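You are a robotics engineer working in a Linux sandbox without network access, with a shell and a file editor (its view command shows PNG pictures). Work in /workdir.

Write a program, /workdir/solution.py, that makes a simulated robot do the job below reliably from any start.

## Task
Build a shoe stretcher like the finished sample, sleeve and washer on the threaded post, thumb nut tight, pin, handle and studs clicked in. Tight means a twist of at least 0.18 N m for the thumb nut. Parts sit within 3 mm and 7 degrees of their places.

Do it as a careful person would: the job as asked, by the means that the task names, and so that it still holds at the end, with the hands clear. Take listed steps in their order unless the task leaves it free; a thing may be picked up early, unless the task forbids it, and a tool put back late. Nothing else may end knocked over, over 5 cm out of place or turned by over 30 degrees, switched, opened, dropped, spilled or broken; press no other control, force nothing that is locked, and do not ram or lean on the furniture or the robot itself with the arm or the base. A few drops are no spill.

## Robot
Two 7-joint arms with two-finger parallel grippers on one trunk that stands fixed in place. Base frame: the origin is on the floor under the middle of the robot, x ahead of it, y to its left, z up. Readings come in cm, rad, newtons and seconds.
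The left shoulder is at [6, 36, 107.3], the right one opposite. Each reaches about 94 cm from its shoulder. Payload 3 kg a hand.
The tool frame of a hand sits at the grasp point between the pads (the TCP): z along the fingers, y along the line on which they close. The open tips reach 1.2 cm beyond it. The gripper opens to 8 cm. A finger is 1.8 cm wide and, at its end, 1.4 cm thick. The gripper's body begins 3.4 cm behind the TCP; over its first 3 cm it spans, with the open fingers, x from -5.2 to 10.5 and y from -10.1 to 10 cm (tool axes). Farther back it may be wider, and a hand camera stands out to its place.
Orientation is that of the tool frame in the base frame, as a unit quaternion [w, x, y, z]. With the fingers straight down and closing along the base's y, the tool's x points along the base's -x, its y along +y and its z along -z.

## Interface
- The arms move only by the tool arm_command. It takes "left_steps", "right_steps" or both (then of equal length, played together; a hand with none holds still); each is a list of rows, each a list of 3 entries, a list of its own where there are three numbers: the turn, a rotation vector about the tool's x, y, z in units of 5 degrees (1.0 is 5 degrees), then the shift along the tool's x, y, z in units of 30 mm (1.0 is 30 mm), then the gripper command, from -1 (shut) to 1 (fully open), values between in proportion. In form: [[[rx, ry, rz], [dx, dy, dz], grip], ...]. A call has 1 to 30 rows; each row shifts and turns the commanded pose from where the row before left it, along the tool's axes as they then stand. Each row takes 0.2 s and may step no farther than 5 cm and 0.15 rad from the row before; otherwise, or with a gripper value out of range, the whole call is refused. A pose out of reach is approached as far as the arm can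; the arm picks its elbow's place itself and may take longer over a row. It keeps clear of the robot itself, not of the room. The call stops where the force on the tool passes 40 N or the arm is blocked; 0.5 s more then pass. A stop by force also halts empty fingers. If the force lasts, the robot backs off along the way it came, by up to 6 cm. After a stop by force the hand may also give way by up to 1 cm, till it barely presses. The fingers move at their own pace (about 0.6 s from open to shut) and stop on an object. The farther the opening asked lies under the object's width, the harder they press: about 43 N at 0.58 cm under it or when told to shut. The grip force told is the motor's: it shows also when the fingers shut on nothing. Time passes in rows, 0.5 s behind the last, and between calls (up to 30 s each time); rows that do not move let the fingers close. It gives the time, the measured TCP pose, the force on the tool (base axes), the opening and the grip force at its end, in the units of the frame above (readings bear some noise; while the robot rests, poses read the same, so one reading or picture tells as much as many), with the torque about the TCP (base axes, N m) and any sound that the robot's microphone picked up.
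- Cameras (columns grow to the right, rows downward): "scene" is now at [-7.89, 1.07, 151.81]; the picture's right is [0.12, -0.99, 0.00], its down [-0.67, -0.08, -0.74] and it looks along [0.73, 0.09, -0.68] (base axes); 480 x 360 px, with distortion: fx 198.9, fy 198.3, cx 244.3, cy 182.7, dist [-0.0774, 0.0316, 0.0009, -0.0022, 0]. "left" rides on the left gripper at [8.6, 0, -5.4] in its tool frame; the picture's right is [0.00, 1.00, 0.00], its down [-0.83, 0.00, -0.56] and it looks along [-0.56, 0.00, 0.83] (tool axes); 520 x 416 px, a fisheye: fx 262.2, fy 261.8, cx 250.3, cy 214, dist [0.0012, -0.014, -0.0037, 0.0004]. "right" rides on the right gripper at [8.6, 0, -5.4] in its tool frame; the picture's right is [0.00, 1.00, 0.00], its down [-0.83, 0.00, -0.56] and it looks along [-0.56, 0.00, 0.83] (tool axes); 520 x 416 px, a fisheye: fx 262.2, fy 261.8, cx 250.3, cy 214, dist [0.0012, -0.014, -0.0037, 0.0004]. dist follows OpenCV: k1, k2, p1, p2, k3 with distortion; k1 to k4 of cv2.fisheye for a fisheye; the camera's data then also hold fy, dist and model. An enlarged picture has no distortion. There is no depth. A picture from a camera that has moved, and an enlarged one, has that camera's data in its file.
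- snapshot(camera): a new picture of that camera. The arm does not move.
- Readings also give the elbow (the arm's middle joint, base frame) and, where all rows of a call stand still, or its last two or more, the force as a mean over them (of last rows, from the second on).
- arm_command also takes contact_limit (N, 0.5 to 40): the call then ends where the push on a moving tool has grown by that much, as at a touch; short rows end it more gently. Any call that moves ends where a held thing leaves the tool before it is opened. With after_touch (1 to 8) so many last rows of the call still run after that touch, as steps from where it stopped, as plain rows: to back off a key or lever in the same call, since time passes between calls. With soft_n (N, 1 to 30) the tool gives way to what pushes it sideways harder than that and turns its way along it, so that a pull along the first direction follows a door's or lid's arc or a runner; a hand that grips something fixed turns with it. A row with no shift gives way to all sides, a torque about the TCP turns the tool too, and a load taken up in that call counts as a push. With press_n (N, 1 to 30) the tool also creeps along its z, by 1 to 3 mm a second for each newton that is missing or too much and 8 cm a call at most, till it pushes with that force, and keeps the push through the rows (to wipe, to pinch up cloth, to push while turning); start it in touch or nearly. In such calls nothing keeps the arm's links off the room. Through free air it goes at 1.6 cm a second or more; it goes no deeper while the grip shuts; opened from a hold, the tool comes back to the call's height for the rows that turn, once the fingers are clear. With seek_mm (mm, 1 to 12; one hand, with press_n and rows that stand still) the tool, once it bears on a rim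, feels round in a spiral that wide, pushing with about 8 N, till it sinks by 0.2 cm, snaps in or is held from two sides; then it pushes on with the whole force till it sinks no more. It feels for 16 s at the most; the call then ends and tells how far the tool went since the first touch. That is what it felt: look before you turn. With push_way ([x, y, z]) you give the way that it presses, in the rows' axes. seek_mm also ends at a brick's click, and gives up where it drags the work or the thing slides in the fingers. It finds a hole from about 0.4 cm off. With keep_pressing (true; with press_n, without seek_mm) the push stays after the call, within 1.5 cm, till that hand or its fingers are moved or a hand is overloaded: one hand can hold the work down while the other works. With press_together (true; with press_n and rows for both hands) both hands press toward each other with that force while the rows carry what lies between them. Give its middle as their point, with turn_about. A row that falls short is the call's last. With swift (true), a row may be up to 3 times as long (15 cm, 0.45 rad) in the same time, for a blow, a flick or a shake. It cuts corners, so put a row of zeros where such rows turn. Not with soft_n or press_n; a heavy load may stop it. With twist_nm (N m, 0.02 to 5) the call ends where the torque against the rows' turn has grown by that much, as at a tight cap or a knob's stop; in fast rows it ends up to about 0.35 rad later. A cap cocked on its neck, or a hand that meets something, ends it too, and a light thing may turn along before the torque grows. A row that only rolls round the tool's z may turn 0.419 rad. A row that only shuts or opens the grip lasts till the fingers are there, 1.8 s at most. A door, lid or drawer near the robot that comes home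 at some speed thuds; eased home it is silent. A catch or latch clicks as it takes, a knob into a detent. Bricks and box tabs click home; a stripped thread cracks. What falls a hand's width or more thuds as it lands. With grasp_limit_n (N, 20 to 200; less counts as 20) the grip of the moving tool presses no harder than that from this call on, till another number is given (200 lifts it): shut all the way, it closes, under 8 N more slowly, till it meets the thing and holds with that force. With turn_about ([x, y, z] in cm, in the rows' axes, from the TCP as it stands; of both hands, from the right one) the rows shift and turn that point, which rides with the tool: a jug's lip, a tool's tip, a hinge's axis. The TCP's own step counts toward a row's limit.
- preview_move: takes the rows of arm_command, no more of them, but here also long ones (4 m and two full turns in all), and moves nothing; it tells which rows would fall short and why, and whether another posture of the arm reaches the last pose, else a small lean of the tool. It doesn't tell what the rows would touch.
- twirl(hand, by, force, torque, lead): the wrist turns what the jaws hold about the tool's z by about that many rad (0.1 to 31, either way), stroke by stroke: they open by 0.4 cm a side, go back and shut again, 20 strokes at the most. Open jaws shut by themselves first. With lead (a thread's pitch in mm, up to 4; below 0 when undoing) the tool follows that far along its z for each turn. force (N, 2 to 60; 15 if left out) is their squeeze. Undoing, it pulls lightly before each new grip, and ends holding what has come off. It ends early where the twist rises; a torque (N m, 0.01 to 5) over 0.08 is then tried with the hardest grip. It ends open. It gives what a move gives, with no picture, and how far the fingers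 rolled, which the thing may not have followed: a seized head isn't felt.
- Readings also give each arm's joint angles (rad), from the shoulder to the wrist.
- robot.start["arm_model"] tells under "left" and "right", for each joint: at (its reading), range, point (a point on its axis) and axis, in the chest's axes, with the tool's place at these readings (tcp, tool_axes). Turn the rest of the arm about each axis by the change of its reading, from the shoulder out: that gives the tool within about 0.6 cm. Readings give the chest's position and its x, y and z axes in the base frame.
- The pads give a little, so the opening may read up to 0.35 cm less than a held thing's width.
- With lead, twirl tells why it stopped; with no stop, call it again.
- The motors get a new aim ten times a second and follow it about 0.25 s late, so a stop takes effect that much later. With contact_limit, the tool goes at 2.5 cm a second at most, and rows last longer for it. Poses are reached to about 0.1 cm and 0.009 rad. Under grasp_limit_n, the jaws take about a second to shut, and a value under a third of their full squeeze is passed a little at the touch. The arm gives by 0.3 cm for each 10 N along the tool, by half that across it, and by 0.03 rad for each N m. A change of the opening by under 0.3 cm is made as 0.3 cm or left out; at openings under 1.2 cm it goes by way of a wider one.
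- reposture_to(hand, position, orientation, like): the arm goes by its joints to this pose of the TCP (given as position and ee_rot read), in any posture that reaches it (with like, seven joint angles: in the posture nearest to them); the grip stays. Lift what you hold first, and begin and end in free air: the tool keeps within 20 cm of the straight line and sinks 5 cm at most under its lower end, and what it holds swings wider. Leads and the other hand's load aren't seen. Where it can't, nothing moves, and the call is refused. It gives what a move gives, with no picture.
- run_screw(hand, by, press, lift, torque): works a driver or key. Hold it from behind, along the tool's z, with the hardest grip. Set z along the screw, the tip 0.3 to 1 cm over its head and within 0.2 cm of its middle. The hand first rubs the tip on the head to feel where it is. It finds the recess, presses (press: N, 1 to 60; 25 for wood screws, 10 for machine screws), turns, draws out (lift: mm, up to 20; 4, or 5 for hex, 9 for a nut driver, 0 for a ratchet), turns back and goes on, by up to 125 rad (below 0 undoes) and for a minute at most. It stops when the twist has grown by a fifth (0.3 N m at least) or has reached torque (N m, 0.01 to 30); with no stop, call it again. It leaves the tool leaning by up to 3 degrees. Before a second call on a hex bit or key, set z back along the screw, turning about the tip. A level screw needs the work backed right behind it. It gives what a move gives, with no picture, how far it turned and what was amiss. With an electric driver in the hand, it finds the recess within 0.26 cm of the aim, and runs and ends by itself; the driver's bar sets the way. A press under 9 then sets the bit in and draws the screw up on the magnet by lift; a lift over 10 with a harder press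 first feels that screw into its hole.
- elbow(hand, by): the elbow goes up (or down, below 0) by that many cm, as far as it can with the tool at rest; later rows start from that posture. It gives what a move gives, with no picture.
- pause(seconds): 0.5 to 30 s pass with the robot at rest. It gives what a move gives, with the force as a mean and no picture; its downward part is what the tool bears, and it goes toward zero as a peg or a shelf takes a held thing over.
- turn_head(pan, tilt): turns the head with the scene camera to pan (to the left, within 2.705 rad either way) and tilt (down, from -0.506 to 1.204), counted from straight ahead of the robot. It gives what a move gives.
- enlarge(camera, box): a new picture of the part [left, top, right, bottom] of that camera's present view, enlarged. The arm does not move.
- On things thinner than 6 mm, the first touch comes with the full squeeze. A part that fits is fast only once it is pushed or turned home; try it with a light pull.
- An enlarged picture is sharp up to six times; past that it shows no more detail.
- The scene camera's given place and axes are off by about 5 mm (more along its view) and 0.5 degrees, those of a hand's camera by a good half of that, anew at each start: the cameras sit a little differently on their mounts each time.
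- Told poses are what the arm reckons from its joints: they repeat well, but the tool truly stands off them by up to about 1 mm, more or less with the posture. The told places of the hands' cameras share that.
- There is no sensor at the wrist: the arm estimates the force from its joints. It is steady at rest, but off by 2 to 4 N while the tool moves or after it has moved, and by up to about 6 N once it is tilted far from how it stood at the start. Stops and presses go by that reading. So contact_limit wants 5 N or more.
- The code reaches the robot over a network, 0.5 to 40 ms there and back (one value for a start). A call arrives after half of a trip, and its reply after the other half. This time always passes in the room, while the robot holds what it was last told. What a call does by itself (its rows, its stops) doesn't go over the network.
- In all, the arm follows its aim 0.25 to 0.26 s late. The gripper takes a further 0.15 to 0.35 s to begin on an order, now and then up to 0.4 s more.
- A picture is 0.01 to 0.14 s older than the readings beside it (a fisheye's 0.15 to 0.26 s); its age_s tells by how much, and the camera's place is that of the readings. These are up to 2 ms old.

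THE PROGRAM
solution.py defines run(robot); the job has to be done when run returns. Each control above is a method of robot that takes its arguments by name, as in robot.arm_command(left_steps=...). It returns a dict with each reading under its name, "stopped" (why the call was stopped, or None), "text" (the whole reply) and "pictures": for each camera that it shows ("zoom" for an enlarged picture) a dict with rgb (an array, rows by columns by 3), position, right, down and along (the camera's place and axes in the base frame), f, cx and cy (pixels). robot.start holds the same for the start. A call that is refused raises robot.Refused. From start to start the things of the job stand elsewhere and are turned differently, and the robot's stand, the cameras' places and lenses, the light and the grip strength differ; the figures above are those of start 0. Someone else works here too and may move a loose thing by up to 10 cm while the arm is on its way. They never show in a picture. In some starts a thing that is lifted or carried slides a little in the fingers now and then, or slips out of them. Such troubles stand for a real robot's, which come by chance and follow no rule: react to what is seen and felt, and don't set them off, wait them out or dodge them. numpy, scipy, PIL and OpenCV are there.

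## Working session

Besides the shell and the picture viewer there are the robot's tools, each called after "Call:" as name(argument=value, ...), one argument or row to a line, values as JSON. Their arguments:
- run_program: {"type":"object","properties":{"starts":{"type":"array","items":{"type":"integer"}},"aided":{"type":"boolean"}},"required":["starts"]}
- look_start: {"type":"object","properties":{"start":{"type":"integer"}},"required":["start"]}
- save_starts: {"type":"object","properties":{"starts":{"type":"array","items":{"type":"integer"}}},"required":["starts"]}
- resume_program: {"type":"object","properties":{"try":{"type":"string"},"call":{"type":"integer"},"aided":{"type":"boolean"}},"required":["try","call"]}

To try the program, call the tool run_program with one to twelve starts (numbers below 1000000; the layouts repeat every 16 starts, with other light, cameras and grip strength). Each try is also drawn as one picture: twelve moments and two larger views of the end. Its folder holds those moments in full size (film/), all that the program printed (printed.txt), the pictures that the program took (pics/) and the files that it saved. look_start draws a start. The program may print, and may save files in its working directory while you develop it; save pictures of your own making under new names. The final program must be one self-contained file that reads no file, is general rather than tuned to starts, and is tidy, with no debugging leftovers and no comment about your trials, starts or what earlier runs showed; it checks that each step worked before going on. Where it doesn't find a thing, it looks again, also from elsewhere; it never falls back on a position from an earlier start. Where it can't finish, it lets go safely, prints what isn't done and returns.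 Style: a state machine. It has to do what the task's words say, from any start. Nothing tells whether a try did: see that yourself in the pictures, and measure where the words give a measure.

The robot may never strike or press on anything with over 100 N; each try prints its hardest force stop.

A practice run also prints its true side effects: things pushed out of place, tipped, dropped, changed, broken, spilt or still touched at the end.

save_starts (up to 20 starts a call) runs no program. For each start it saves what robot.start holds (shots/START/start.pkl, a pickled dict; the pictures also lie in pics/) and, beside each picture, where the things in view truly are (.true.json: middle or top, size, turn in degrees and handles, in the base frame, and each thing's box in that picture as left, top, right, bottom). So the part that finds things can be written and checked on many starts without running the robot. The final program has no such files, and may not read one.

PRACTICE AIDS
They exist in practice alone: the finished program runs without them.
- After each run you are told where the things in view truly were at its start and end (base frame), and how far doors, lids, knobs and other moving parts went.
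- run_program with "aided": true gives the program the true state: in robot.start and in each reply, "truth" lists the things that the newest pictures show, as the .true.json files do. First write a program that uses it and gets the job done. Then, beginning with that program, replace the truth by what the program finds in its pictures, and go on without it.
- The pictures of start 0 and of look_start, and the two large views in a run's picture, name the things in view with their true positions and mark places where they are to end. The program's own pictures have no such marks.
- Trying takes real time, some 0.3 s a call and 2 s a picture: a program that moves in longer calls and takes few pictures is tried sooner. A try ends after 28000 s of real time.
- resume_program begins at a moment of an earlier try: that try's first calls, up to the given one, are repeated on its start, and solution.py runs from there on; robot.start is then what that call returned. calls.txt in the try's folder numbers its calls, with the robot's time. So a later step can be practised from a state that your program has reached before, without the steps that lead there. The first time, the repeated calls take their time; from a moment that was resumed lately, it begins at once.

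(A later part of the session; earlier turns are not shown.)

```bash
cd /workdir && cat src/35_chain.py src/38_clearance.py src/40_arm.py src/50_bench.py
```

```text
# ---------------------------------------------------------------- kinematics


class Chain:
    """The joints of one arm. Every method takes many postures or poses at once."""

    EASY = np.array([0.0, 0.2, 0.0, 2.0, 0.0, 1.2, -0.8])
    STIFFNESS = np.array([0.5, 0.2, 1.0, 0.2, 0.4, 0.6, 0.05])

    def __init__(self, model, chest):
        self.rest = np.array(model["at"])
        self.low, self.high = np.array(model["range"]).T
        self.low[[3, 5]] = 0.5, 0.1  # the elbow and the wrist lose their way when stretched
        self.points = apply(chest, model["point"])
        self.axes = unit(np.array(model["axis"]) @ chest[:3, :3].T)
        self.tool = chest @ pose(model["tcp"], np.transpose(model["tool_axes"]))
        self.shoulder = self.points[0]

    def forward(self, postures):
        """The tool's poses, and the points and axes of the joints."""
        T, points, axes = np.tile(np.eye(4), (len(postures), 1, 1)), [], []
        for point, axis, angles in zip(self.points, self.axes, (postures - self.rest).T):
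            points.append(T[:, :3, :3] @ point + T[:, :3, 3])
            axes.append(T[:, :3, :3] @ axis)
            K = np.zeros((4, 4))
            K[:3, :3], K[:3, 3] = np.cross(np.eye(3), axis), np.cross(point, axis)
            angles = angles[:, None, None]
            T = T @ (np.eye(4) + np.sin(angles) * K + (1 - np.cos(angles)) * (K @ K))
        return T @ self.tool, np.stack(points, 1), np.stack(axes, 1)

    def seeds(self, targets):
        """Elbow-up postures that point the arm at the targets, with the hand rolled to suit."""
        wrists = targets[:, :3, 3] - 21 * targets[:, :3, 2] - self.shoulder
        bearing = np.arctan2(wrists[:, 1], wrists[:, 0])
        heading = np.arctan2(-targets[:, 1, 0] - targets[:, 0, 1], targets[:, 1, 1] - targets[:, 0, 0])
        postures = np.tile(self.EASY, (len(targets), 1))
        postures[:, 0] = bearing * self.axes[0, 2]
        postures[:, 6] = 0
        roll = self.forward(postures[:1])[2][0, 6, 2]
        middle = (self.low[6] + self.high[6]) / 2
        postures[:, 6] = middle + wrap((heading - bearing) * np.sign(roll) - middle)
        return postures

    def solve(self, targets, postures=None):
        """Postures for the targets, and the angle that each leaves to the nearest
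        joint limit; it is below zero where the target is out of reach."""
        targets = np.asarray(targets)
        postures = self.seeds(targets) if postures is None else np.array(postures)
        for pull in np.repeat((0.5, 0.0), (12, 4)):
            tools, points, axes = self.forward(postures)
            spin = Rotation.from_matrix(targets[:, :3, :3] @ tools[:, :3, :3].transpose(0, 2, 1))
            miss = np.hstack([(targets - tools)[:, :3, 3] / 30, spin.as_rotvec()])
            Jt = np.concatenate([np.cross(axes, tools[:, None, :3, 3] - points) / 30, axes], 2)
            J = Jt.transpose(0, 2, 1)
            inside = np.clip(postures, self.low + 0.4, self.high - 0.4)
            wish = pull * (self.STIFFNESS * (self.EASY - postures) + 3 * (inside - postures))
            change = wish + (Jt @ np.linalg.solve(J @ Jt + 1e-3 * np.eye(6),
                                                  miss[..., None] - J @ wish[..., None]))[..., 0]
            change *= 0.5 / np.maximum(np.abs(change).max(1, keepdims=True), 0.5)
            postures = np.clip(postures + change, self.low, self.high)
        ease = np.minimum(postures - self.low, self.high - postures).min(1)
        return postures, np.where(np.linalg.norm(miss, axis=1) < 0.01, ease, -1.0)



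# ---------------------------------------------------------------- clearance


def skin(xs, ys, zs, spacing=1.1):
    """Points all over the faces of a box."""
    points = box(*(np.linspace(*span, int(np.ceil(np.ptp(span) / spacing)) + 1)
                   for span in (xs, ys, zs)))
    return points[~in_box(points, points.min(0), points.max(0))]


# In the tool's axes: the gripper's body, its plug, the camera, the wrist.
HAND_POINTS = np.vstack([
    skin((-2.1, 2.1), (-10, 10), (-10, -3.7)), skin((-5.2, -3), (-1.6, 1.6), (-10, -4.5)),
    skin((3.2, 9.8), (-2.5, 2.5), (-10, -5.15)), skin((10.7, 11.6), (-2.5, 2.5), (-10, -7.5)),
    lathe([(6.9, -11.6), (6.9, -13.8)] + [(4.7, z) for z in range(-27, -14, 3)], sides=32)])


def finger_points(openings, room=0.0):
    """Points on both fingers for each of the openings, with some room round them."""
    pad = skin((-0.88 - room, 0.88 + room), (0, 1.45 + room), (-0.55, 1.18), 0.45)
    shank = skin((-1.05 - room, 1.05 + room), (0.8, 1.55 + room), (-3.4, -0.55), 0.55)
    shank[:, 1] += np.interp(shank[:, 2], (-2, -0.55), (1.25, 0))
    finger = np.vstack([pad, shank]) + np.multiply.outer(openings, Y / 2)[:, None]
    return np.hstack([finger, finger * (1, -1, 1)])


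def touches(points, bodies, margin):
    """Which of the points lie within the margin of one of the bodies."""
    result = np.zeros(len(points), bool)
    for shape, T in bodies:
        result |= shape.probe(apply(inverse(T), points), margin) >= 0
    return result


def clashes(clouds, bodies, margin):
    """Which of the clouds of points come within the margin of the table or of a body."""
    low, high = clouds.min(1) - margin, clouds.max(1) + margin
    result = low[:, 2] < TABLE
    for shape, T in bodies:
        corners = apply(T, shape.corners)
        near = np.flatnonzero(~result & (low < corners.max(0)).all(1) & (high > corners.min(0)).all(1))
        rows, columns = np.nonzero(clouds[near, :, 2] < corners[:, 2].max() + margin)
        result[near[rows[touches(clouds[near[rows], columns], [(shape, T)], margin)]]] = True
    return result


def fingers_clash(tools, openings, bodies, room=0.0, margin=0.0):
    """Where the fingers have no room; their tips may just rest on something."""
    return clashes(spread(tools, finger_points(openings, room)) + Z * 0.08, bodies, margin)


# ---------------------------------------------------------------- arms

CAMERA_MOUNT = pose((8.62, 0, -5.4), [[0, -0.82652, -0.5629], [1, 0, 0], [0, -0.5629, 0.82652]])
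WIDEST = 8.0
TOUCH = 8.0
CLEAR = TABLE + 6.8

FINGER = Shape([(box((-0.97, 0.97), (-0.1, 1.5), (-0.6, 1.25)), BLACK),
                (np.vstack([box((-1, 1), (0.75, 1.6), (-0.45,)),
                            box((-1.2, 1.2), (1.1, 2.8), (-3.4, -2.0))]), BLACK)])
PALM = Shape([(box((-2.1, 2.1), (-10, 10), (-9, -3.3)), BLACK)])
FINGER_EDGES = np.array([
    [(0.869, 1.428, 1.071), (0.866, 1.443, -0.45)], [(0.868, 0.946, 1.031), (0.886, 0.941, -0.542)],
    [(0.886, 0.941, -0.542), (0.891, 0.1, -0.511)], [(0.871, 1.523, -0.469), (0.941, 1.95, -1.209)],
    [(0.89, 0.803, -0.555), (-0.902, 0.8, -0.558)], [(-0.902, 0.8, -0.558), (-1.008, 1.535, -1.842)],
    [(-0.902, 0.8, -0.558), (-0.81, 0.04, -0.533)], [(0.723, 0.908, 1.138), (0.662, 0.061, 1.167)]])


class Setback(Exception):
    """A step did not go as expected."""


@dataclass
class Hold:
    """A thing in the fingers: its bodies, its pose in the tool's axes, the fingers' gap."""

    group: list
    pose: np.ndarray
    gap: float


class Arm:
    """One arm with its gripper and camera. It keeps the robot's latest readings."""

    def __init__(self, robot, side, readings):
        self.robot, self.side, self.readings = robot, side, readings
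        self.chain = Chain(readings["arm_model"][side],
                           pose(readings["chest position"], np.transpose(readings["chest axes"])))
        self.parking = pose((36, 60 if side == "left" else -60, 104)) @ DOWN
        self.mount, self.calibrated = CAMERA_MOUNT, False
        self.opening, self.hold, self.heard, self.still = WIDEST, None, "", True

    @property
    def pose(self):
        w, x, y, z = self.readings[self.side + "_ee_rot"]
        return pose(self.readings[self.side + "_position"],
                    Rotation.from_quat([x, y, z, w]).as_matrix())

    @property
    def gap(self):
        return self.readings[self.side + "_finger_gap"]

    @property
    def joints(self):
        return np.array(self.readings[self.side + "_joint angles"])

    @property
    def force(self):
        return np.array(self.readings[self.side + "_wrist_force"])

    @property
    def torque(self):
        return np.array(self.readings[self.side + "_wrist_torque"])

    def call(self, control, **arguments):
        """Runs a control; tells why it stopped short, or None."""
        try:
            reply = getattr(self.robot, control)(**arguments)
        except self.robot.Refused as refusal:
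            raise Setback(f"the robot refused a move: {refusal}") from refusal
        self.readings.update(reply)
        self.still = control == "pause"
        self.heard += "".join(line for line in reply["text"].splitlines() if line.startswith("heard"))
        if self.hold and self.gap < 0.5 * self.hold.gap:
            self.hold = None
            raise Setback("the part left the fingers")
        return reply["stopped"]

    def rows(self, targets, step, spin):
        """Rows that lead through the target poses in straight lines."""
        rows, here = [], self.pose
        grip = float(np.clip(2 * self.opening / WIDEST - 1, -1, 1))
        for target in targets:
            distance, angle = apart(here, target)
            count = int(np.ceil(max(distance / step, angle / spin, 0.5)))
            for left in range(count, 0, -1):
                there = blend(here, target, 1 / left)
                change = inverse(here) @ there
                rows.append([(np.degrees(rotvec(change)) / 5).tolist(),
                             (change[:3, 3] / 3).tolist(), grip])
                here = there
        return rows

    def move(self, *targets, step=2.0, spin=0.14, **options):
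        """Goes through the poses; tells why it stopped short, or None."""
        rows = self.rows(targets, step, spin)
        for first in range(0, len(rows), 30):
            steps = {self.side + "_steps": rows[first:first + 30]}
            if stopped := self.call("arm_command", **steps, **options):
                return stopped
        return None

    def feel(self, target, step=0.15, limit=TOUCH):
        """Goes gently toward a pose; tells whether a touch ended the way."""
        return bool(self.move(target, step=step, contact_limit=limit))

    def settle(self, target, tolerance=0.04):
        """Corrects the pose till it is reached closely."""
        for _ in range(4):
            distance, angle = apart(self.pose, target)
            if (distance < tolerance and angle < 0.01) or self.feel(target, 0.4):
                return

    def bear_down(self, force, *targets, **options):
        """Presses straight down while it goes through the poses."""
        return self.move(*targets, press_n=force, push_way=(-self.pose[2, :3]).tolist(), **options)

    def let_up(self):
        """Takes a press back, by as much as the arm has given."""
        self.move(raised(self.pose, 0.03 * max(self.force[2], 0.0)), step=0.3)

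    def grip(self, opening):
        """Sets the fingers; a stop by force halts them, so they are then told again."""
        self.opening = min(opening, WIDEST)
        if self.move(self.pose):
            self.move(self.pose)

    def tip_points(self):
        """Points on the fingers and on what they hold, in the tool's axes."""
        load = placed(self.hold.pose, self.hold.group) if self.hold else []
        return np.vstack([*finger_points([max(self.gap, self.opening)])]
                         + [apply(T, shape.points[::4]) for shape, T in load])

    def lifted(self, T, level):
        """The pose, raised till all of the hand and its load is above a level."""
        lowest = apply(T, np.vstack([self.tip_points(), HAND_POINTS]))[:, 2].min()
        return raised(T, max(level - lowest, 0.0))

    def route(self, goal, posture, bodies):
        """A low, free path to above the goal, with the hand turning as the joints allow."""
        start = self.pose
        count = max(apart(start, goal)[0] / 1.5, np.abs(posture - self.joints).max() / 0.07, 2)
        shares = np.linspace(0, 1, 2 * int(count / 2) + 1)[:, None]
        line = self.chain.forward(self.joints + shares * (posture - self.joints))[0]
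        line[:, :3, 3] = start[:3, 3] + shares * (goal - start)[:3, 3]
        line[[0, -1]] = start, goal
        tips = self.tip_points()
        lowest = spread(line, np.vstack([tips, HAND_POINTS]))[..., 2].min(1)
        for bow, level in itertools.product((0, 6, 12, 20), (1.5, 3.5, 5.0, 6.8, 9.0, 12.0)):
            path = line.copy()
            path[:, 0, 3] -= bow * np.sin(np.pi * shares[:, 0])
            path[:, 2, 3] += np.maximum(TABLE + level - lowest, 0)
            if not (clashes(spread(path[1:-1], tips), bodies, 0.9).any()
                    or clashes(spread(path[1:-1], HAND_POINTS), bodies, 0.9).any()):
                return path[::2]
        raise Setback("there is no free way for the hand")

    def travel(self, goal, bodies):
        """Rises, crosses over the bodies and comes down to a pose in free air."""
        (posture,), (ease,) = self.chain.solve([goal])
        if ease < 0:
            raise Setback("the place is out of reach")
        path = self.route(goal, posture, bodies)
        if apart(self.pose, path[0])[0] > 0.3:
            self.move(path[0])
        stopped = self.move(*path[1:], step=4.5, spin=0.149)
        if not stopped and apart(self.pose, path[-1])[1] > 0.1:
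            self.move(self.lifted(self.pose, CLEAR + 8))
            high = self.lifted(goal, CLEAR + 8)
            x, y, z, w = Rotation.from_matrix(high[:3, :3]).as_quat().tolist()
            self.call("reposture_to", hand=self.side, position=high[:3, 3].tolist(),
                      orientation=[w, x, y, z], like=posture.tolist())
        for _ in range(2):
            if not stopped and apart(self.pose, goal)[0] > 0.25:
                low = self.lifted(goal, CLEAR - 0.5)[2, 3] > goal[2, 3]
                stopped = self.feel(goal, 0.5, 2 * TOUCH) if low else self.move(goal)
        if stopped or apart(self.pose, goal)[0] > 0.6:
            raise Setback(f"the {self.side} hand did not get where it should")

    def hand_bodies(self, T):
        """What of the hand may be in its camera's way."""
        return [(PALM, T)] + [(FINGER, T @ turn(Z * a) @ pose(Y * self.gap / 2)) for a in (0, np.pi)]

    def aim(self, picture, T):
        """Tells a picture where the tool is, and with it the camera, the hand and its load."""
        picture.tool, picture.camera, picture.hand = T, T @ self.mount, self.hand_bodies(T)
        picture.load = placed(T @ self.hold.pose, self.hold.group) if self.hold else []
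        return picture

    def picture(self, control, **arguments):
        """Takes a picture; it is older than the readings, so the arm has to be at rest."""
        if not self.still:
            self.call("pause", seconds=0.5)
        pictures = getattr(self.robot, control)(camera=self.side, **arguments)["pictures"]
        picture = Picture(pictures["zoom" if control == "enlarge" else self.side])
        return self.aim(picture, pose(self.pose[:3, 3], (picture.camera @ inverse(CAMERA_MOUNT))[:3, :3]))

    def snapshot(self):
        return self.picture("snapshot")

    def lens(self):
        return self.snapshot()

    def zoom(self, points, margin=12):
        """An enlarged picture that holds the points."""
        size = self.lens.size - 1
        pixels = np.clip(self.aim(self.lens, self.pose).project(points), (50, 0), size - (70, 0))
        side = np.clip(np.ptp(pixels, axis=0).max() + 2 * margin, 80, 300)
        corner = np.clip((pixels.min(0) + pixels.max(0) - side) / 2, 0, size - side)
        return self.picture("enlarge", box=[int(v) for v in (*corner, *(corner + side))])

    def calibrate(self):
        """Finds how the camera sits on its mount from its view of the fingers."""
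        sights = []
        for opening, groups in ((1.6, ([-1, 1],)), (WIDEST, ([-1], [1]))):
            self.grip(opening)
            for sides in groups:
                lines = np.vstack([(FINGER_EDGES + Y * self.gap / 2) * (1, s, 1) for s in sides])
                picture = self.zoom(apply(self.pose, lines.reshape(-1, 3)), margin=22)
                picture.camera = CAMERA_MOUNT
                fingers = Shape([], [(line, unit(X - Z), BLACK) for line in lines])
                sights.append((picture, [(fingers, SAME)], []))
        fit = Fit(sights, SAME, CAMERA_MOUNT[:3, 3], freedom(0.25, 0.2))
        if fit.support > 0.65:
            self.mount, self.calibrated = inverse(fit.pose) @ CAMERA_MOUNT, True
        note("calibrate", self.side, round(fit.support, 2), self.mount[:3, 3])  #DEV


# ---------------------------------------------------------------- the bench


class Bench:
    """Where things are, as last seen."""

    def __init__(self):
        self.lying = {}      # poses in the base frame
        self.fitted = {}     # poses in the frame's axes
        self.extent = None   # the corners of an area that is known to be table

    def place_of(self, name):
        if name in self.fitted:
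            return self.lying["frame"] @ self.fitted[name]
        return self.lying[name]

    def group(self, name):
        """A thing with all that goes along with it, in its own axes."""
        along = self.fitted.items() if name == "frame" else ()
        return [(KINDS[name].shape, SAME)] + [(KINDS[part].shape, T) for part, T in along]

    def look_of(self, name):
        """The kind that a thing now looks like."""
        if name == "frame":
            return stage(next((part for part in PARTS if part not in self.fitted), None))
        return KINDS[name]

    def bodies(self, *but):
        """Shapes and poses of everything but the named things."""
        names = [name for name in self.lying if name not in but]
        if "frame" in names:
            names += [name for name in self.fitted if name not in but]
        bodies = [(KINDS[name].shape, self.place_of(name)) for name in names]
        if "sample" in names and "backdrop" not in but:
            bodies.append((BACKDROP, self.lying["sample"]))
        return bodies

    def vacant(self, points):
        """Which points lie in front of the sample's line and in no known thing."""
        free = ~touches(points, self.bodies(), 0.1)
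        if "sample" in self.lying:
            free &= apply(inverse(self.lying["sample"]), points)[:, 0] < -0.8
        return free

    def fit(self, name, T):
        self.lying.pop(name, None)
        self.fitted[name] = T

    def unfit(self, name, T):
        self.fitted.pop(name, None)
        self.lying[name] = T

    def measure_extent(self):
        """The table reaches at least as far as the things on it, in the sample's axes."""
        bodies = placed(inverse(self.lying["sample"]), self.bodies("backdrop"))
        corners = np.vstack([apply(T, shape.corners)[:, :2] for shape, T in bodies])
        self.extent = corners.min(0), np.array([0.0, corners[:, 1].max()])

    def record(self, name, seen, expected):
        """Notes a pose; a thing that rests just as expected keeps that height and tilt."""
        level = pose((*seen[:2, 3], expected[2, 3]),
                     (turn(Z * yaw_of(seen @ inverse(expected))) @ expected)[:3, :3])
        rise, tilt = apart(level, seen)
        self.lying[name] = level if rise < 0.4 and tilt < 0.04 else seen


def shown(picture, points, others):
    """The share of the points that a picture shows."""
    inside = picture.holds(picture.project(points))
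    return (inside & ~hidden(points, picture.camera[:3, 3], picture.hand + picture.load + others)).mean()


class Search:
    """Looks for things on the table from where the hands' cameras are now."""

    ORDER = ("sample", "peg block", "frame", "right toe", "left toe", "heel", "bridge",
             "rest block", "right stud", "left stud", "handle", "nut", "sleeve", "pin", "washer")

    def __init__(self, bench, arms):
        self.bench, self.arms = bench, arms
        self.wholes = [arm.snapshot() for arm in arms]
        self.zooms = []

    def overview(self):
        return Overview(self.wholes)

    def pictures_of(self, points):
        """Enlarged pictures of the points from the cameras that see them well."""
        worth = [shown(whole, points, self.bench.bodies()) * whole.scale(points.mean(0))
                 for whole in self.wholes]
        for arm, whole, value in zip(self.arms, self.wholes, worth):
            if value > max(0.85 * max(worth), 0.5):
                inside = points[whole.holds(whole.project(points))]
                size = max(np.ptp(points, axis=0).max(), 4)
                taken = [zoom for owner, zoom in self.zooms
                         if owner is arm and zoom.holds(zoom.project(inside)).mean() > 0.97
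                         and zoom.scale(points[0]) * size > 90]
                if not taken:
                    taken = [arm.zoom(inside)]
                    self.zooms.append((arm, taken[0]))
                yield taken[0]

    def examine(self, name, guess):
        """Fits a thing near a guess; gives its pose and how surely it is there."""
        kind, group, others = KINDS[name], self.bench.group(name), self.bench.bodies()
        points = np.vstack([apply(T, shape.points[::7]) for shape, T in placed(guess, group)])
        sights = [(picture, group, picture.hand + picture.load + others)
                  for picture in self.pictures_of(points)]
        fit = Fit(sights, guess, apply(guess, kind.shape.middle), kind.resting_leeway(guess, 0.4, 0.05))
        upper = apply(fit.pose, kind.shape.points[kind.shape.points[:, 2] >= 0])
        possible = touches(upper, others, -0.3).mean() < 0.05
        return fit.pose, possible * fit.support * min(1.0, 0.5 + 1.5 * fit.seen)

    def guesses(self, name, last):
        """Where a thing may be: where it last was, where it is kept, where its colours show."""
        if last is not None:
            yield 1.0, last
        for holder, T in HOMES.get(name, ()):
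            if holder in self.bench.lying:
                home = self.bench.lying[holder] @ T
                top = apply(home, [Z * (KINDS[name].shape.high[2] - 0.2)])
                if home[2, 3] > TABLE - 0.5 and not touches(top, self.bench.bodies(holder), 0).any():
                    yield 1.0, home
        yield from self.overview.candidates(self.bench.look_of(name), self.bench, 8)

    def find(self, name, bar, last=None):
        """Puts a thing on the bench if it is seen more surely than the bar."""
        best, allowance = None, 0.08 * (name in ("sample", "frame"))
        for rating, guess in self.guesses(name, last):
            if 0.75 + 0.25 * rating > bar:
                seen, merit = self.examine(name, guess)
                certainty = 0.75 * merit + 0.25 * rating + allowance
                if certainty > bar:
                    best, bar = (seen, guess), certainty
                    if rating == 1.0 and bar > 0.8:
                        break
        if best is not None:
            note("  found", name, "%.2f" % bar, best[0][:3, 3], round(np.degrees(yaw_of(best[0]))))  #DEV
            self.bench.record(name, *best)
        return best is not None

    def renew(self):
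        """Looks for everything anew, the plainest first; names what is missing."""
        bench = self.bench
        last, bench.lying = bench.lying, {}
        names = [name for name in self.ORDER if name not in bench.fitted]
        for bar, name in itertools.product((0.76, 0.68), names):
            if name not in bench.lying:
                self.find(name, bar, last.get(name))
        missing = [name for name in names if name not in bench.lying]
        bench.lying.update({name: last[name] for name in missing if name in last})
        return missing
```

```bash
cd /workdir && cat src/60_planner.py dev/x_nut.py dev/mock.py dev/hooks.py dev/brief.py dev/calls.py dev/ed.py
```

```text
# ---------------------------------------------------------------- planning

# One thing taken and put: to a pose on the table, or with no goal to its seat.
Move = namedtuple("Move", "name arm grasp origin goal")

ROOMY, TIGHT = 1.4, 0.45   # how much wider than a thing the fingers may open
EXTRA_MOVE = 6.0


def strain(arm, tools):
    """How hard it is for an arm to reach each of the poses; endless where it cannot."""
    postures, ease = arm.chain.solve(tools)
    wrists = tools[:, :3, 3] - 21 * tools[:, :3, 2]
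    other_hand = arm.parking[:2, 3] * (1, -1)
    room = np.minimum(np.linalg.norm(tools[:, :2, 3] - other_hand, axis=1),
                      np.linalg.norm(wrists[:, :2] - other_hand, axis=1))
    cost = 8 * np.maximum(0.3 - ease, 0) + 0.1 * np.abs(postures[:, 6] + 0.4)
    cost += 0.03 * np.maximum(65 - room, 0)
    return np.where((ease > 0.04) & (room > 28), cost, np.inf)


def can_press(kind, tools, seats):
    """Whether a part that is held so at these seats can be clicked in with the same grip."""
    true = np.abs(wrap(np.arctan2(seats[..., 1, 0], seats[..., 0, 0]), 2 * np.pi / kind.turns)) < 0.01
    return true & (tools[..., 2, 2] < -0.68) & (kind.fastening == "click")


def track(name, site):
    """Points on a thing all along the last of its way to its place."""
    kind = KINDS[name]
    poses = [SAME] if name == "frame" else [
        kind.before_seat(distance) for distance in np.linspace(0, kind.entry + 1.0, 4)]
    return spread(site @ np.array(poses), kind.shape.points[::4]).reshape(-1, 3)


class Planner:
    """Chooses arms, grasps and places. Costs are arrays over arm, grasp and place."""

    def __init__(self, bench, arms):
        self.bench, self.arms = bench, arms
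        self.site = None

    @staticmethod
    def costs(arms, kind, holds, places, bodies, margin=0.0):
        """What it costs to have a hand in each grasp on a thing at each of the places."""
        size = len(holds), len(places)
        tools = (places @ np.array([hold.tool for hold in holds])[:, None]).reshape(-1, 4, 4)
        widths = np.repeat([hold.width for hold in holds], len(places))
        fits = [not touches(apply(hold.tool, HAND_POINTS), [(kind.shape, SAME)], 0.3).any()
                for hold in holds]
        free = np.flatnonzero(np.repeat(fits, len(places))
                              & (np.abs(tools[:, 2, 1]) < 0.3) & (tools[:, 2, 2] < -0.2))
        free = free[~fingers_clash(tools[free], widths[free] + TIGHT, bodies, margin=margin)]
        free = free[~clashes(spread(tools[free], HAND_POINTS), bodies, 0.7 + 3 * margin)]
        result = np.full((len(arms), len(tools)), np.inf)
        if len(free):
            cramped = fingers_clash(tools[free], widths[free] + ROOMY, bodies, room=0.2)
            camera_height = unit(CAMERA_MOUNT[:3, 3]) @ tools[free, 2, :3].T
            cost = cramped + np.arccos(np.minimum(-tools[free, 2, 2], 1))
            cost += 4 * np.maximum(0.5 - camera_height, 0)
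            result[:, free] = [cost + strain(arm, tools[free]) for arm in arms]
        return result.reshape(len(arms), *size)

    def pick_costs(self, name):
        kind = KINDS[name]
        costs = self.costs(self.arms, kind, kind.grasps, self.bench.place_of(name) @ kind.alike,
                           self.bench.bodies(name))
        idle = [apart(arm.pose, arm.parking)[0] < 3 for arm in self.arms]
        return costs + np.add.outer(0.4 * np.array(idle), [hold.cost for hold in kind.grasps])[..., None]

    def seat_costs(self, name, site, others, arms=None, holds=None, margin=0.0):
        """The poses in the frame's axes in which a part may be put on, and their costs."""
        kind, arms, holds = KINDS[name], arms or self.arms, holds or KINDS[name].grasps
        turns = AROUND if kind.fastening else kind.alike
        bodies = others + placed(site, assembly(name))

        def costs_at(distance):
            return self.costs(arms, kind, holds, site @ kind.before_seat(distance) @ turns, bodies, margin)

        costs = costs_at(0.0)
        seats = pose(kind.seat) @ turns
        if touches(track(name, site), others, 0.4 + 3 * margin).any():
            costs += np.inf
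        elif kind.way[2]:
            costs = np.minimum(costs, costs_at(kind.loose) + 0.5)
        else:
            costs = np.maximum(costs, costs_at(kind.entry + 1.0))
        if kind.fastening == "click":
            costs += 3.0 * ~can_press(kind, seats @ np.array([hold.tool for hold in holds])[:, None], seats)
        return seats, costs

    def nut_arms(self, site):
        """The arm on the toe's side, which turns the nut, and the one that holds the rail."""
        return self.arms if site[1, 1] > 0 else self.arms[::-1]

    def rail_costs(self, site, others):
        return self.costs(self.nut_arms(site)[1:], KINDS["frame"], RAIL_HOLDS, site[None],
                          others + [(TURNING_ROOM, site)]).ravel()

    def tightening_cost(self, site, others):
        nut = PARTS["nut"]
        turning = self.costs(self.nut_arms(site)[:1], nut, nut.grasps[:1],
                             site @ pose(nut.seat) @ AROUND[6:], others)
        return turning.max() + self.rail_costs(site, others).min()

    def tightening(self):
        """The move that takes the nut on its post, with the hand's camera over the toe."""
        nut, site = PARTS["nut"], self.bench.lying["frame"]
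        if not np.isfinite(self.tightening_cost(site, self.bench.bodies("frame"))):
            return None
        origin = nearest(self.bench.place_of("nut") @ nut.alike, site @ AROUND[8])
        note("plan", "nut", self.nut_arms(site)[0].side, "grasp", 0, "cost 0.0", "to", None)  #DEV
        return Move("nut", self.nut_arms(site)[0], nut.grasps[0], origin, None)

    def seat_for(self, name, arm):
        """The best of the poses in which the part that an arm holds may be put on."""
        hold = Grasp(inverse(arm.hold.pose), arm.gap, 0.0, False)
        seats, costs = self.seat_costs(name, self.bench.lying["frame"], self.bench.bodies(name, "frame"),
                                       [arm], [hold], margin=-0.12)
        if not np.isfinite(costs.min()):
            raise Setback(f"the {name} cannot be put on as it is held")
        return seats[costs.argmin()]

    def goal_costs(self, name, site, others):
        if name == "frame":
            return self.costs(self.arms, KINDS[name], KINDS[name].grasps, site[None], others)
        return self.seat_costs(name, site, others)[1]

    def in_the_way(self, name, site):
        """The loose parts that lie where a thing has to go."""
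        points, later = track(name, site), list(KINDS)[list(KINDS).index(name) + 1:]
        return [other for other in later if other in self.bench.lying
                and touches(points, [(KINDS[other].shape, self.bench.lying[other])], 0.8).any()]

    def spots(self, step):
        """Points all over the known part of the table."""
        (x0, y0), (x1, y1) = self.bench.extent
        return apply(self.bench.lying["sample"], box(np.arange(x0, x1, step), np.arange(y0, y1, 2), [0]))

    def on_table(self, clouds):
        local = apply(inverse(self.bench.lying["sample"]), clouds)[..., :2]
        return in_box(local, *self.bench.extent).all(-1)

    def overreach(self, points):
        """How far the points lie beyond the easy reach of both arms."""
        return sum(np.maximum(np.linalg.norm((points - arm.chain.shoulder)[..., :2], axis=-1) - 74, 0)
                   for arm in self.arms)

    def other_sites(self, count):
        """Promising poses for the frame, with room for the whole stretcher."""
        bench, here = self.bench, self.bench.lying["frame"]
        yaws = yaw_of(bench.lying["sample"]) + np.radians([0, 8, -8, 180])
        sites = np.array([flat(*point, yaw) for point in self.spots(1.0) for yaw in yaws])
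        sites = sites[self.on_table(spread(sites, box((-4, 4), (-19, 7), [0])))]
        zones = spread(sites, WORK_ZONE)
        free = ~clashes(zones, bench.bodies("frame", *PARTS), 0.6)
        sites, zones = sites[free], zones[free]
        rough = (0.5 * self.overreach(sites[:, :3, 3]) + 0.1 * self.overreach(zones.mean(1))
                 + 0.05 * np.linalg.norm((sites - here)[:, :3, 3], axis=1)
                 + 2.0 * np.linalg.norm((sites - here)[:, :3, 0], axis=1))
        for name in PARTS.keys() & bench.lying.keys():
            rough += 2.0 * clashes(zones, [(PARTS[name].shape, bench.lying[name])], 0.6)
        sites = sites[np.argsort(rough)]
        return distinct(sites, np.hstack([sites[:, :2, 3] * (2, 1), 8 * sites[:, :2, 0]]), 5.0, count)

    def choose_site(self):
        """Leaves the frame where it is, unless the job is much easier with it elsewhere."""
        bench, here = self.bench, self.bench.lying["frame"]
        fixed = bench.bodies("frame", *PARTS)
        picks = {name: self.pick_costs(name).min(2) for name in ("frame", *PARTS) if name in bench.lying}

        def effort(site, enough):
            total, blockers = 0.0, set()
            for name in list(picks)[site is here:]:
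                put = self.goal_costs(name, site, fixed).min(2)
                relay = picks[name].min() + put.min() + EXTRA_MOVE * (1 if KINDS[name].landings else 50)
                total += min((picks[name] + put).min(), relay, put.min() + 50, 300)
                blockers.update(self.in_the_way(name, site))
                if total > enough:
                    break
            return total + EXTRA_MOVE * len(blockers)

        self.site, least = None, effort(here, np.inf)
        note("site here %.1f" % least)  #DEV
        if least > 2 * EXTRA_MOVE + 2.0 * len(picks):
            for site in self.other_sites(10):
                extra = 2 * EXTRA_MOVE + 2 * apart(here, site)[1]
                total = extra + effort(site, least - extra)
                note("site", site[:2, 3], round(np.degrees(yaw_of(site))), "%.1f" % total)  #DEV
                if total < least:
                    self.site, least = site, total

    def frame_goal(self):
        return self.bench.lying["frame"] if self.site is None else self.site

    def move_for(self, name, picks, puts, goal):
        """The cheapest move, from the costs of picking and those of putting by arm and grasp."""
        total = picks + puts[..., None]
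        arm, hold, alike = np.unravel_index(total.argmin(), total.shape)
        if not np.isfinite(total.min()):
            return None
        kind = KINDS[name]
        note("plan", name, self.arms[arm].side, "grasp", hold, "cost %.1f" % total.min(), "to", goal if goal is None else goal[0][:3, 3])  #DEV
        return Move(name, self.arms[arm], kind.grasps[hold],
                    self.bench.place_of(name) @ kind.alike[alike], goal)

    def direct(self, name):
        """The move that brings a thing straight to where it belongs."""
        site = self.frame_goal()
        puts = self.goal_costs(name, site, self.bench.bodies(name, "frame")).min(2)
        return self.move_for(name, self.pick_costs(name), puts, (site, site) if name == "frame" else None)

    def regrip(self, name):
        """The move that takes a part where it sits on the frame, to bring it home."""
        kind, bench = KINDS[name], self.bench
        seats, puts = self.seat_costs(name, bench.lying["frame"], bench.bodies("frame"))
        true = np.arange(0, len(seats), len(seats) // kind.turns)
        ends = [min(true, key=lambda k, T=T: apart(T, seats[k])[1])
                for T in bench.fitted[name] @ kind.alike]
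        return self.move_for(name, self.pick_costs(name) + puts[..., ends], np.zeros(puts.shape[:2]), None)

    def free_spots(self, name, near, count):
        """Free places on the table for a part, out of the stretcher's way."""
        site, room = self.frame_goal(), min(KINDS[name].shape.radius, 4.0) + 1.5
        spots = self.spots(2.0)
        clouds = spots[:, None] + lathe([(room * share, 1.1) for share in (0.15, 0.45, 0.75, 1)])
        spots = spots[self.on_table(clouds)
                      & ~clashes(clouds, self.bench.bodies(name) + [(WORK_ROOM, site)], 0.8)]
        detour = np.linalg.norm(spots - near, axis=1) + np.linalg.norm(spots - site[:3, 3], axis=1) / 2
        spots = spots[np.argsort(self.overreach(spots) + 0.2 * detour)]
        return distinct(spots, spots, 5.0, count)

    def landings(self, name, near, arms, holds):
        """Ways to lay a part down: for each its two poses, what it costs to put it
        so, and what it then costs to bring it to its seat."""
        kind, bench, site = KINDS[name], self.bench, self.frame_goal()
        others = bench.bodies(name)
        later = self.goal_costs(name, site, bench.bodies("frame", *PARTS)).min(2)
        later += [hold.cost for hold in kind.grasps]
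        for spot, (let_go, resting) in itertools.product(self.free_spots(name, near, 8), kind.landings):
            centred = pose(-apply(resting, kind.shape.middle) * (1, 1, 0))
            moves = pose(spot) @ AROUND[:12 // kind.turns if resting[2, 2] > 0.99 else 12] @ centred
            outlines = spread(moves @ resting, kind.shape.points[::4]) * (1, 1, 0) + Z * (TABLE + 1.1)
            moves = moves[self.on_table(outlines) & ~clashes(outlines, others + [(WORK_ROOM, site)], 1.0)]
            if len(moves):
                def costs_of(T, arms, holds):
                    places = ((moves @ T)[:, None] @ kind.alike).reshape(-1, 4, 4)
                    costs = self.costs(arms, kind, holds, places, others)
                    return costs.reshape(len(arms), len(holds), len(moves), -1)

                puts = costs_of(let_go, arms, holds)
                onward = (costs_of(resting, self.arms, kind.grasps).min(3) + later[..., None]).min((0, 1))
                for k, j in np.ndindex(puts.shape[2:]):
                    poses = tuple(moves[k] @ T @ kind.alike[j] for T in (let_go, resting))
                    yield poses, puts[:, :, k, j], onward[k] + 0.02 * np.linalg.norm(spot - near)

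    def aside(self, name):
        """The move that lays a part down where it can be taken better."""
        picks = self.pick_costs(name)
        if not np.isfinite(picks.min()):
            return None
        near = self.bench.place_of(name)[:3, 3]
        best = min(self.landings(name, near, self.arms, KINDS[name].grasps), default=None,
                   key=lambda way: (picks.min(2) + way[1]).min() + way[2])
        return best and self.move_for(name, picks, best[1] + best[2], best[0])

    def neighbours(self, name):
        """The loose parts close to a thing or to where it has to go."""
        kind, bench = KINDS[name], self.bench
        ends = np.array([bench.place_of(name), self.frame_goal() @ pose(kind.seat or (0, 0, 0))])
        points = spread(ends, kind.shape.points[::4]).reshape(-1, 3)
        gaps = {other: np.linalg.norm(points - bench.lying[other][:3, 3], axis=1).min()
                for other in PARTS if other != name and other in bench.lying}
        return sorted((other for other in gaps if gaps[other] < 8), key=gaps.get)

    def next_move(self, part):
        """The move that best helps to put a part on, or None."""
        if part in self.bench.fitted and self.site is None:
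            return self.tightening() if part == "nut" else self.regrip(part)
        name = part if self.site is None else "frame"
        blockers = self.in_the_way(name, self.frame_goal())
        move = None if blockers else self.direct(name) or (self.aside(name) if name == part else None)
        return move or next(filter(None, map(self.aside, blockers or self.neighbours(name))), None)

_fh=Job.free_helper
def _free(self):
    arm=self.arm
    if self.nut_tight and self.helper:
        start=arm.pose@turn(-Z*np.pi/6)
        for i in range(6):
            self.grip_nut_anew(start)
            tr=[(t['centre'][2],t['yaw']) for t in (arm.robot.truth['thumb nut'],arm.robot.truth['stretcher frame'])]
            arm.move(arm.pose @ turn(Z * np.pi / 6), spin=0.05)
            a,g=arm.torque[2],arm.gap; arm.call('pause',seconds=1.0); b=arm.torque[2]; arm.hold=None; arm.grip(4.1)
            note('OVER %.2f later %.2f gap %.2f'%(a-arm.torque[2],b-arm.torque[2],g),tr)
    _fh(self)
Job.free_helper=_free
_g=Job.grip_nut_anew
def _gn(self,start):
    _g(self,start); t=self.arm.robot.truth; note('TRUE',[(x['centre'],x['yaw'],x['tilt']) for x in (t['thumb nut'],t['stretcher frame'])])
Job.grip_nut_anew=_gn
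"""Kinematic mock: perfect sight, no physics. mock.py [-v] layouts (>=16: jittered)"""
exec(open('/workdir/dev/core.py').read())
V='-v' in sys.argv; OUT=[]
np.set_printoptions(precision=1)
def note(*a):
    if V and not str(a[0]).startswith(('==','  ','CHECK')): print(*a)
    if a[0]=='plan': OUT.append('%s:%s%d%s(%s)'%(a[1].replace('right ','R').replace('left ','L')[:5],a[2][0].upper(),a[4],'' if a[7] is None else '>%.0f,%.0f'%tuple(a[7][:2]),a[5][5:]))
    if a[0]=='SETBACK': OUT.append('!!'+str(a[1]))
    if str(a[0]).startswith('site here'): OUT.append(a[0])
def show(*a): pass
exec(open('/workdir/dev/worlds.py').read()); exec(open('/workdir/dev/top.py').read())
class Robot:
    class Refused(Exception): pass
    def __init__(s,k):
        s.start=pickle.load(open('/workdir/shots/%d/start.pkl'%(k%16),'rb')); s.W=world(k) if k<16 else jitter(k); s.t=0; s.bad=set()
    def arm_command(s,**k):
        j=s.job; a=j.arms[0] if 'left_steps' in k else j.arms[1]; T=a.pose; q=a.joints; rows=k[a.side+'_steps']; path=[]
        for r,d,g in rows:
            assert np.linalg.norm(d)*3<5 and np.radians(np.linalg.norm(r)*5)<(.419 if np.abs(r[:2]+d).max()<1e-6 else .15),(r,d)
            T=T@pose(np.array(d)*3)@turn(np.radians(r)*5); path.append(T)
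        path=np.array(path)
        for P in path[::-1][::4][::-1]:
            (q,),(e,)=a.chain.solve([P],[q])
            if e<0: s.bad.add('reach %s %s'%(a.side,j.move and j.move.name))
        oth=[(KINDS[n].shape,P) for n,P in s.W.items() if not(j.move and n==j.move.name)]+[(BACKDROP,s.W['sample'])]
        if clashes(spread(path,HAND_POINTS),oth,.2).any(): s.bad.add('HAND %s'%(j.move and j.move.name))
        if a.gap!=1.4 and fingers_clash(path,np.full(len(path),a.gap),oth,margin=-.1).any(): s.bad.add('FINGER %s'%(j.move and j.move.name))
        s.t+=.5+.2*len(rows); x,y,z,w=Rotation.from_matrix(T[:3,:3]).as_quat(); gap=(g+1)*4 if g>-1 else 1.4 if a is j.helper else j.move.grasp.width
        if a.hold: s.W[j.move.name]=T@a.hold.pose
        return {a.side+'_position':T[:3,3],a.side+'_ee_rot':[w,x,y,z],a.side+'_joint angles':q,a.side+'_finger_gap':gap,'stopped':None,'text':'heard: snap' if 'press_n' in k else ''}
Arm.calibrate=lambda s:None
Arm.snapshot=lambda s:Picture(s.robot.start['pictures'][s.side])
Arm.zoom=lambda s,*a,**k:None
Search.__init__=lambda s,b,a:s.__dict__.update(bench=b,W=a[0].robot.W)
def _find(s,n,bar,last=None): s.bench.lying[n]=s.W[n]; return True
Search.find=_find
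def _loc(s,n,e,p,u=None):
    s.arm.robot.W[n]=e
    return e
Job.locate=_loc; Job.look_in_hand=lambda s,d:None
Job.locate_frame=lambda s,p,v:setattr(s,'frame',s.bench.lying['frame'])
def tighten(s): s.nut_tight=True; s.free_helper(); return s.release
Job.tighten=tighten
class Fit:
    def __init__(s,*a): s.support=s.seen=0; s.pose=SAME; s.sights=[]
class _P: hand=[]
Arm.zoom=lambda s,*a,**k:_P
ATTEMPTS=7
def recover(s):
    pickle.dump((s.bench.lying,s.bench.fitted,s.bench.extent,s.planner.site,s.todo),open('/tmp/stuck%d.pkl'%k,'wb')); return None
Job.recover=recover
import io
for k in [int(a) for a in sys.argv[1:] if a[0]!='-']:
    R=Robot(k); R.job=Job(R); OUT.clear(); t=time.time()
    with contextlib.redirect_stdout(sys.stdout if V else io.StringIO()): R.job.run()
    o=[x for i,x in enumerate(OUT) if x not in OUT[:i]]
    if '-q' in sys.argv: o=[x for x in o if '>' in x or '!' in x or 'site' in x]
    print(k,'TODO %s'%R.job.todo[:1] if R.job.todo else 'ok','%.0fs cpu %.0f'%(R.t,time.time()-t),R.bad or '',' '.join(o),flush=True)
import pickle, time, traceback
np.set_printoptions(precision=2, suppress=True, linewidth=200)
_LOG=[]; _N=[0]; _T=[0]; _LINES=[]; _S=[0]
def note(*a):
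    _LINES.append('[%d %.0fs] '%(_N[0],_T[0])+' '.join(str(x) for x in a))
def show(name,sights,T):
    ims=[]
    for pic,bodies,others in sights:
        im=pic.rgb[...,::-1].astype(np.uint8).copy()
        for u in Outline(pic,placed(T,bodies),others,spacing=5).pixels:
            x,y=np.round(u).astype(int); im[y,x]=(0,255,0); im[y,x+1]=(0,255,0)
        ims.append(cv2.resize(im,(520,520)))
    cv2.imwrite('o_%03d_%s.jpg'%(_N[0],name.replace(' ','')),np.hstack(ims),[1,92])
class Spy:
    def __init__(s,r): s.r=r; s.start=r.start; s.Refused=r.Refused; s.truth={}; s.keep(r.start); _LOG.append(('start',{},s.pack(r.start))); s.last=''
    def keep(s,o):
        for t in o.get('truth',[]): s.truth[t['name']]=t
    def pack(s,o): return dict(o,pictures={c:dict(p,rgb=cv2.imencode('.jpg',p['rgb'],[1,97])[1]) for c,p in o.get('pictures',{}).items()})
    def __getattr__(s,n):
        def f(**k):
            _N[0]+=1
            try: o=getattr(s.r,n)(**k)
            except s.Refused as e: note('REFUSED',n,e); _LOG.append((n,k,str(e))); raise
            _LOG.append((n,k,s.pack(o))); s.keep(o); _T[0]=o.get('time',_T[0])
            if n not in('enlarge','snapshot','preview_move'):
                x=[l.split(';')[0].replace('the force on the tool changed by as much as was asked','touch') for l in o['text'].split('\n') if not l.startswith(('time','left_','right_','chest','head','stops so far')) and 'joints allow' not in l]
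                if x: note('  >',' | '.join(x))
            return o
        return f
_run=run
def run(robot):
    t=time.time()
    try: _run(Spy(robot))
    except Exception: note(traceback.format_exc()); print(traceback.format_exc()[-600:])
    note('real %.0f s, cpu %.0f s'%(time.time()-t,time.process_time()))
    open('notes.txt','w').write('\n'.join(_LINES)+'\n'); pickle.dump(_LOG,open('log.pkl','wb')); print(_LINES[-1])
"""brief.py run... : one line a move"""
import sys,re
for r in sys.argv[1:]:
    print('---',r); line=''
    for l in open('/workdir/runs/%s/notes.txt'%r):
        m=re.match(r'\[(\d+) (\d+)s\] +(.*)',l)
        if not m: print(l.rstrip()); continue
        n,t,x=m.groups(); f=re.findall(r'-?\d+\.?\d*',x)
        if x.startswith('plan'):
            print(line); line='%s %ss %s'%(n,t,re.sub(r' grasp | cost ',':',x[5:]).replace(' to None','').replace(' left:',' L').replace(' right:',' R')); line=re.sub(r' to \[ *(\S+) +(\S+).*',lambda m:'>%.0f,%.0f'%(float(m[1]),float(m[2])),line)
        elif x.startswith('see'): line+=' s%s'%f[0][1:]
        elif x.startswith('frame sup'): line+=' f%s'%f[0][1:]
        elif x.startswith('in hand'): line+=' h%s'%f[0][1:]+('!' if max(abs(float(v)) for v in f[2:5])>.2 else '')
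        elif x.startswith(('down','slid')): line+=' D%s'%f[2 if x[0]=='d' else 1]
        elif x.startswith('pressed'): line+=' P%s'%f[0]
        elif x.startswith('wide'): line+=' W'
        elif x.startswith('twist'): line+=' T%s'%f[0]
        elif x.startswith('CHECK'): line+=' => %s/%s'%(f[0],f[1])
        elif x.startswith('SETBACK'): line+=' !!'+x[8:]+'@'+n
        elif 'passed its limit' in x: line+=' FORCE@'+n
        elif 'heard' in x: line+=' ('+x.split('heard: ')[1][:20]+')'
        elif x.startswith('real'): line+=' | %ss '%t+x
    print(line)
"""calls.py run from to"""
import pickle,sys,numpy as np
from scipy.spatial.transform import Rotation
L=pickle.load(open('/workdir/runs/%s/log.pkl'%sys.argv[1],'rb'))
for i in range(int(sys.argv[2]),min(int(sys.argv[3])+1,len(L))):
    n,k,o=L[i]
    if n not in('arm_command','reposture_to','twirl'): continue
    s=k.get('hand') or('left' if 'left_steps' in k else 'right')
    if isinstance(o,str): print(i,n,o); continue
    d=n
    if n=='arm_command':
        r=np.array([x[0]+x[1]+[x[2]] for x in k[s+'_steps']]); d='%s%d r%s d%s g%.1f'%(s[0],len(r),(r[:,:3].sum(0)*5).round().astype(int).tolist(),(r[:,3:6].sum(0)*3).round(2).tolist(),r[-1,6]*4+4)
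    w,x,y,z=o[s+'_ee_rot']; R=Rotation.from_quat([x,y,z,w]).as_matrix()
    print(i,d.replace(', ',','),''.join('%s%g '%(a[0],b) for a,b in k.items() if a in('press_n','contact_limit','twist_nm','soft_n')),o[s+'_position'],'yaw %.0f tilt %.0f'%(np.degrees(np.arctan2(-R[0,1],R[1,1])),np.degrees(np.arccos(-R[2,2]))),'F',o[s+'_wrist_force'],'gap',o[s+'_finger_gap'],*(['q',np.round(o[s+'_joint angles'],1).tolist()] if '-q' in sys.argv else []),*(['T',o[s+'_wrist_torque']] if '-t' in sys.argv else []),(o['stopped'] or '')[:25])
import re
P={k:'/workdir/src/'+v for k,v in dict(G='10_geometry.py',SH='20_shapes.py',PT='25_parts.py',V='30_vision.py',S='32_search.py',CH='35_chain.py',C='38_clearance.py',A='40_arm.py',B='50_bench.py',PL='60_planner.py',J='80_job.py').items()}
globals().update(P)
def sub(f,a,b):
    s=open(f).read(); assert s.count(a)==1,(f,s.count(a),a); open(f,'w').write(s.replace(a,b))
def fn(f,name,new):
    """replace a whole def (method or function); new='' deletes"""
    s=open(f).read(); ms=list(re.finditer(r'^( *)def %s\('%name,s,re.M)); assert len(ms)==1,(name,len(ms)); m=ms[0]
    e=re.compile(r'\n\n+(?= {0,%d}\S)|\n*\Z'%len(m[1])).search(s,m.end())
    open(f,'w').write(s[:m.start()]+new.strip('\n')+s[e.start():] if new else s[:m.start()]+s[e.end():])
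```

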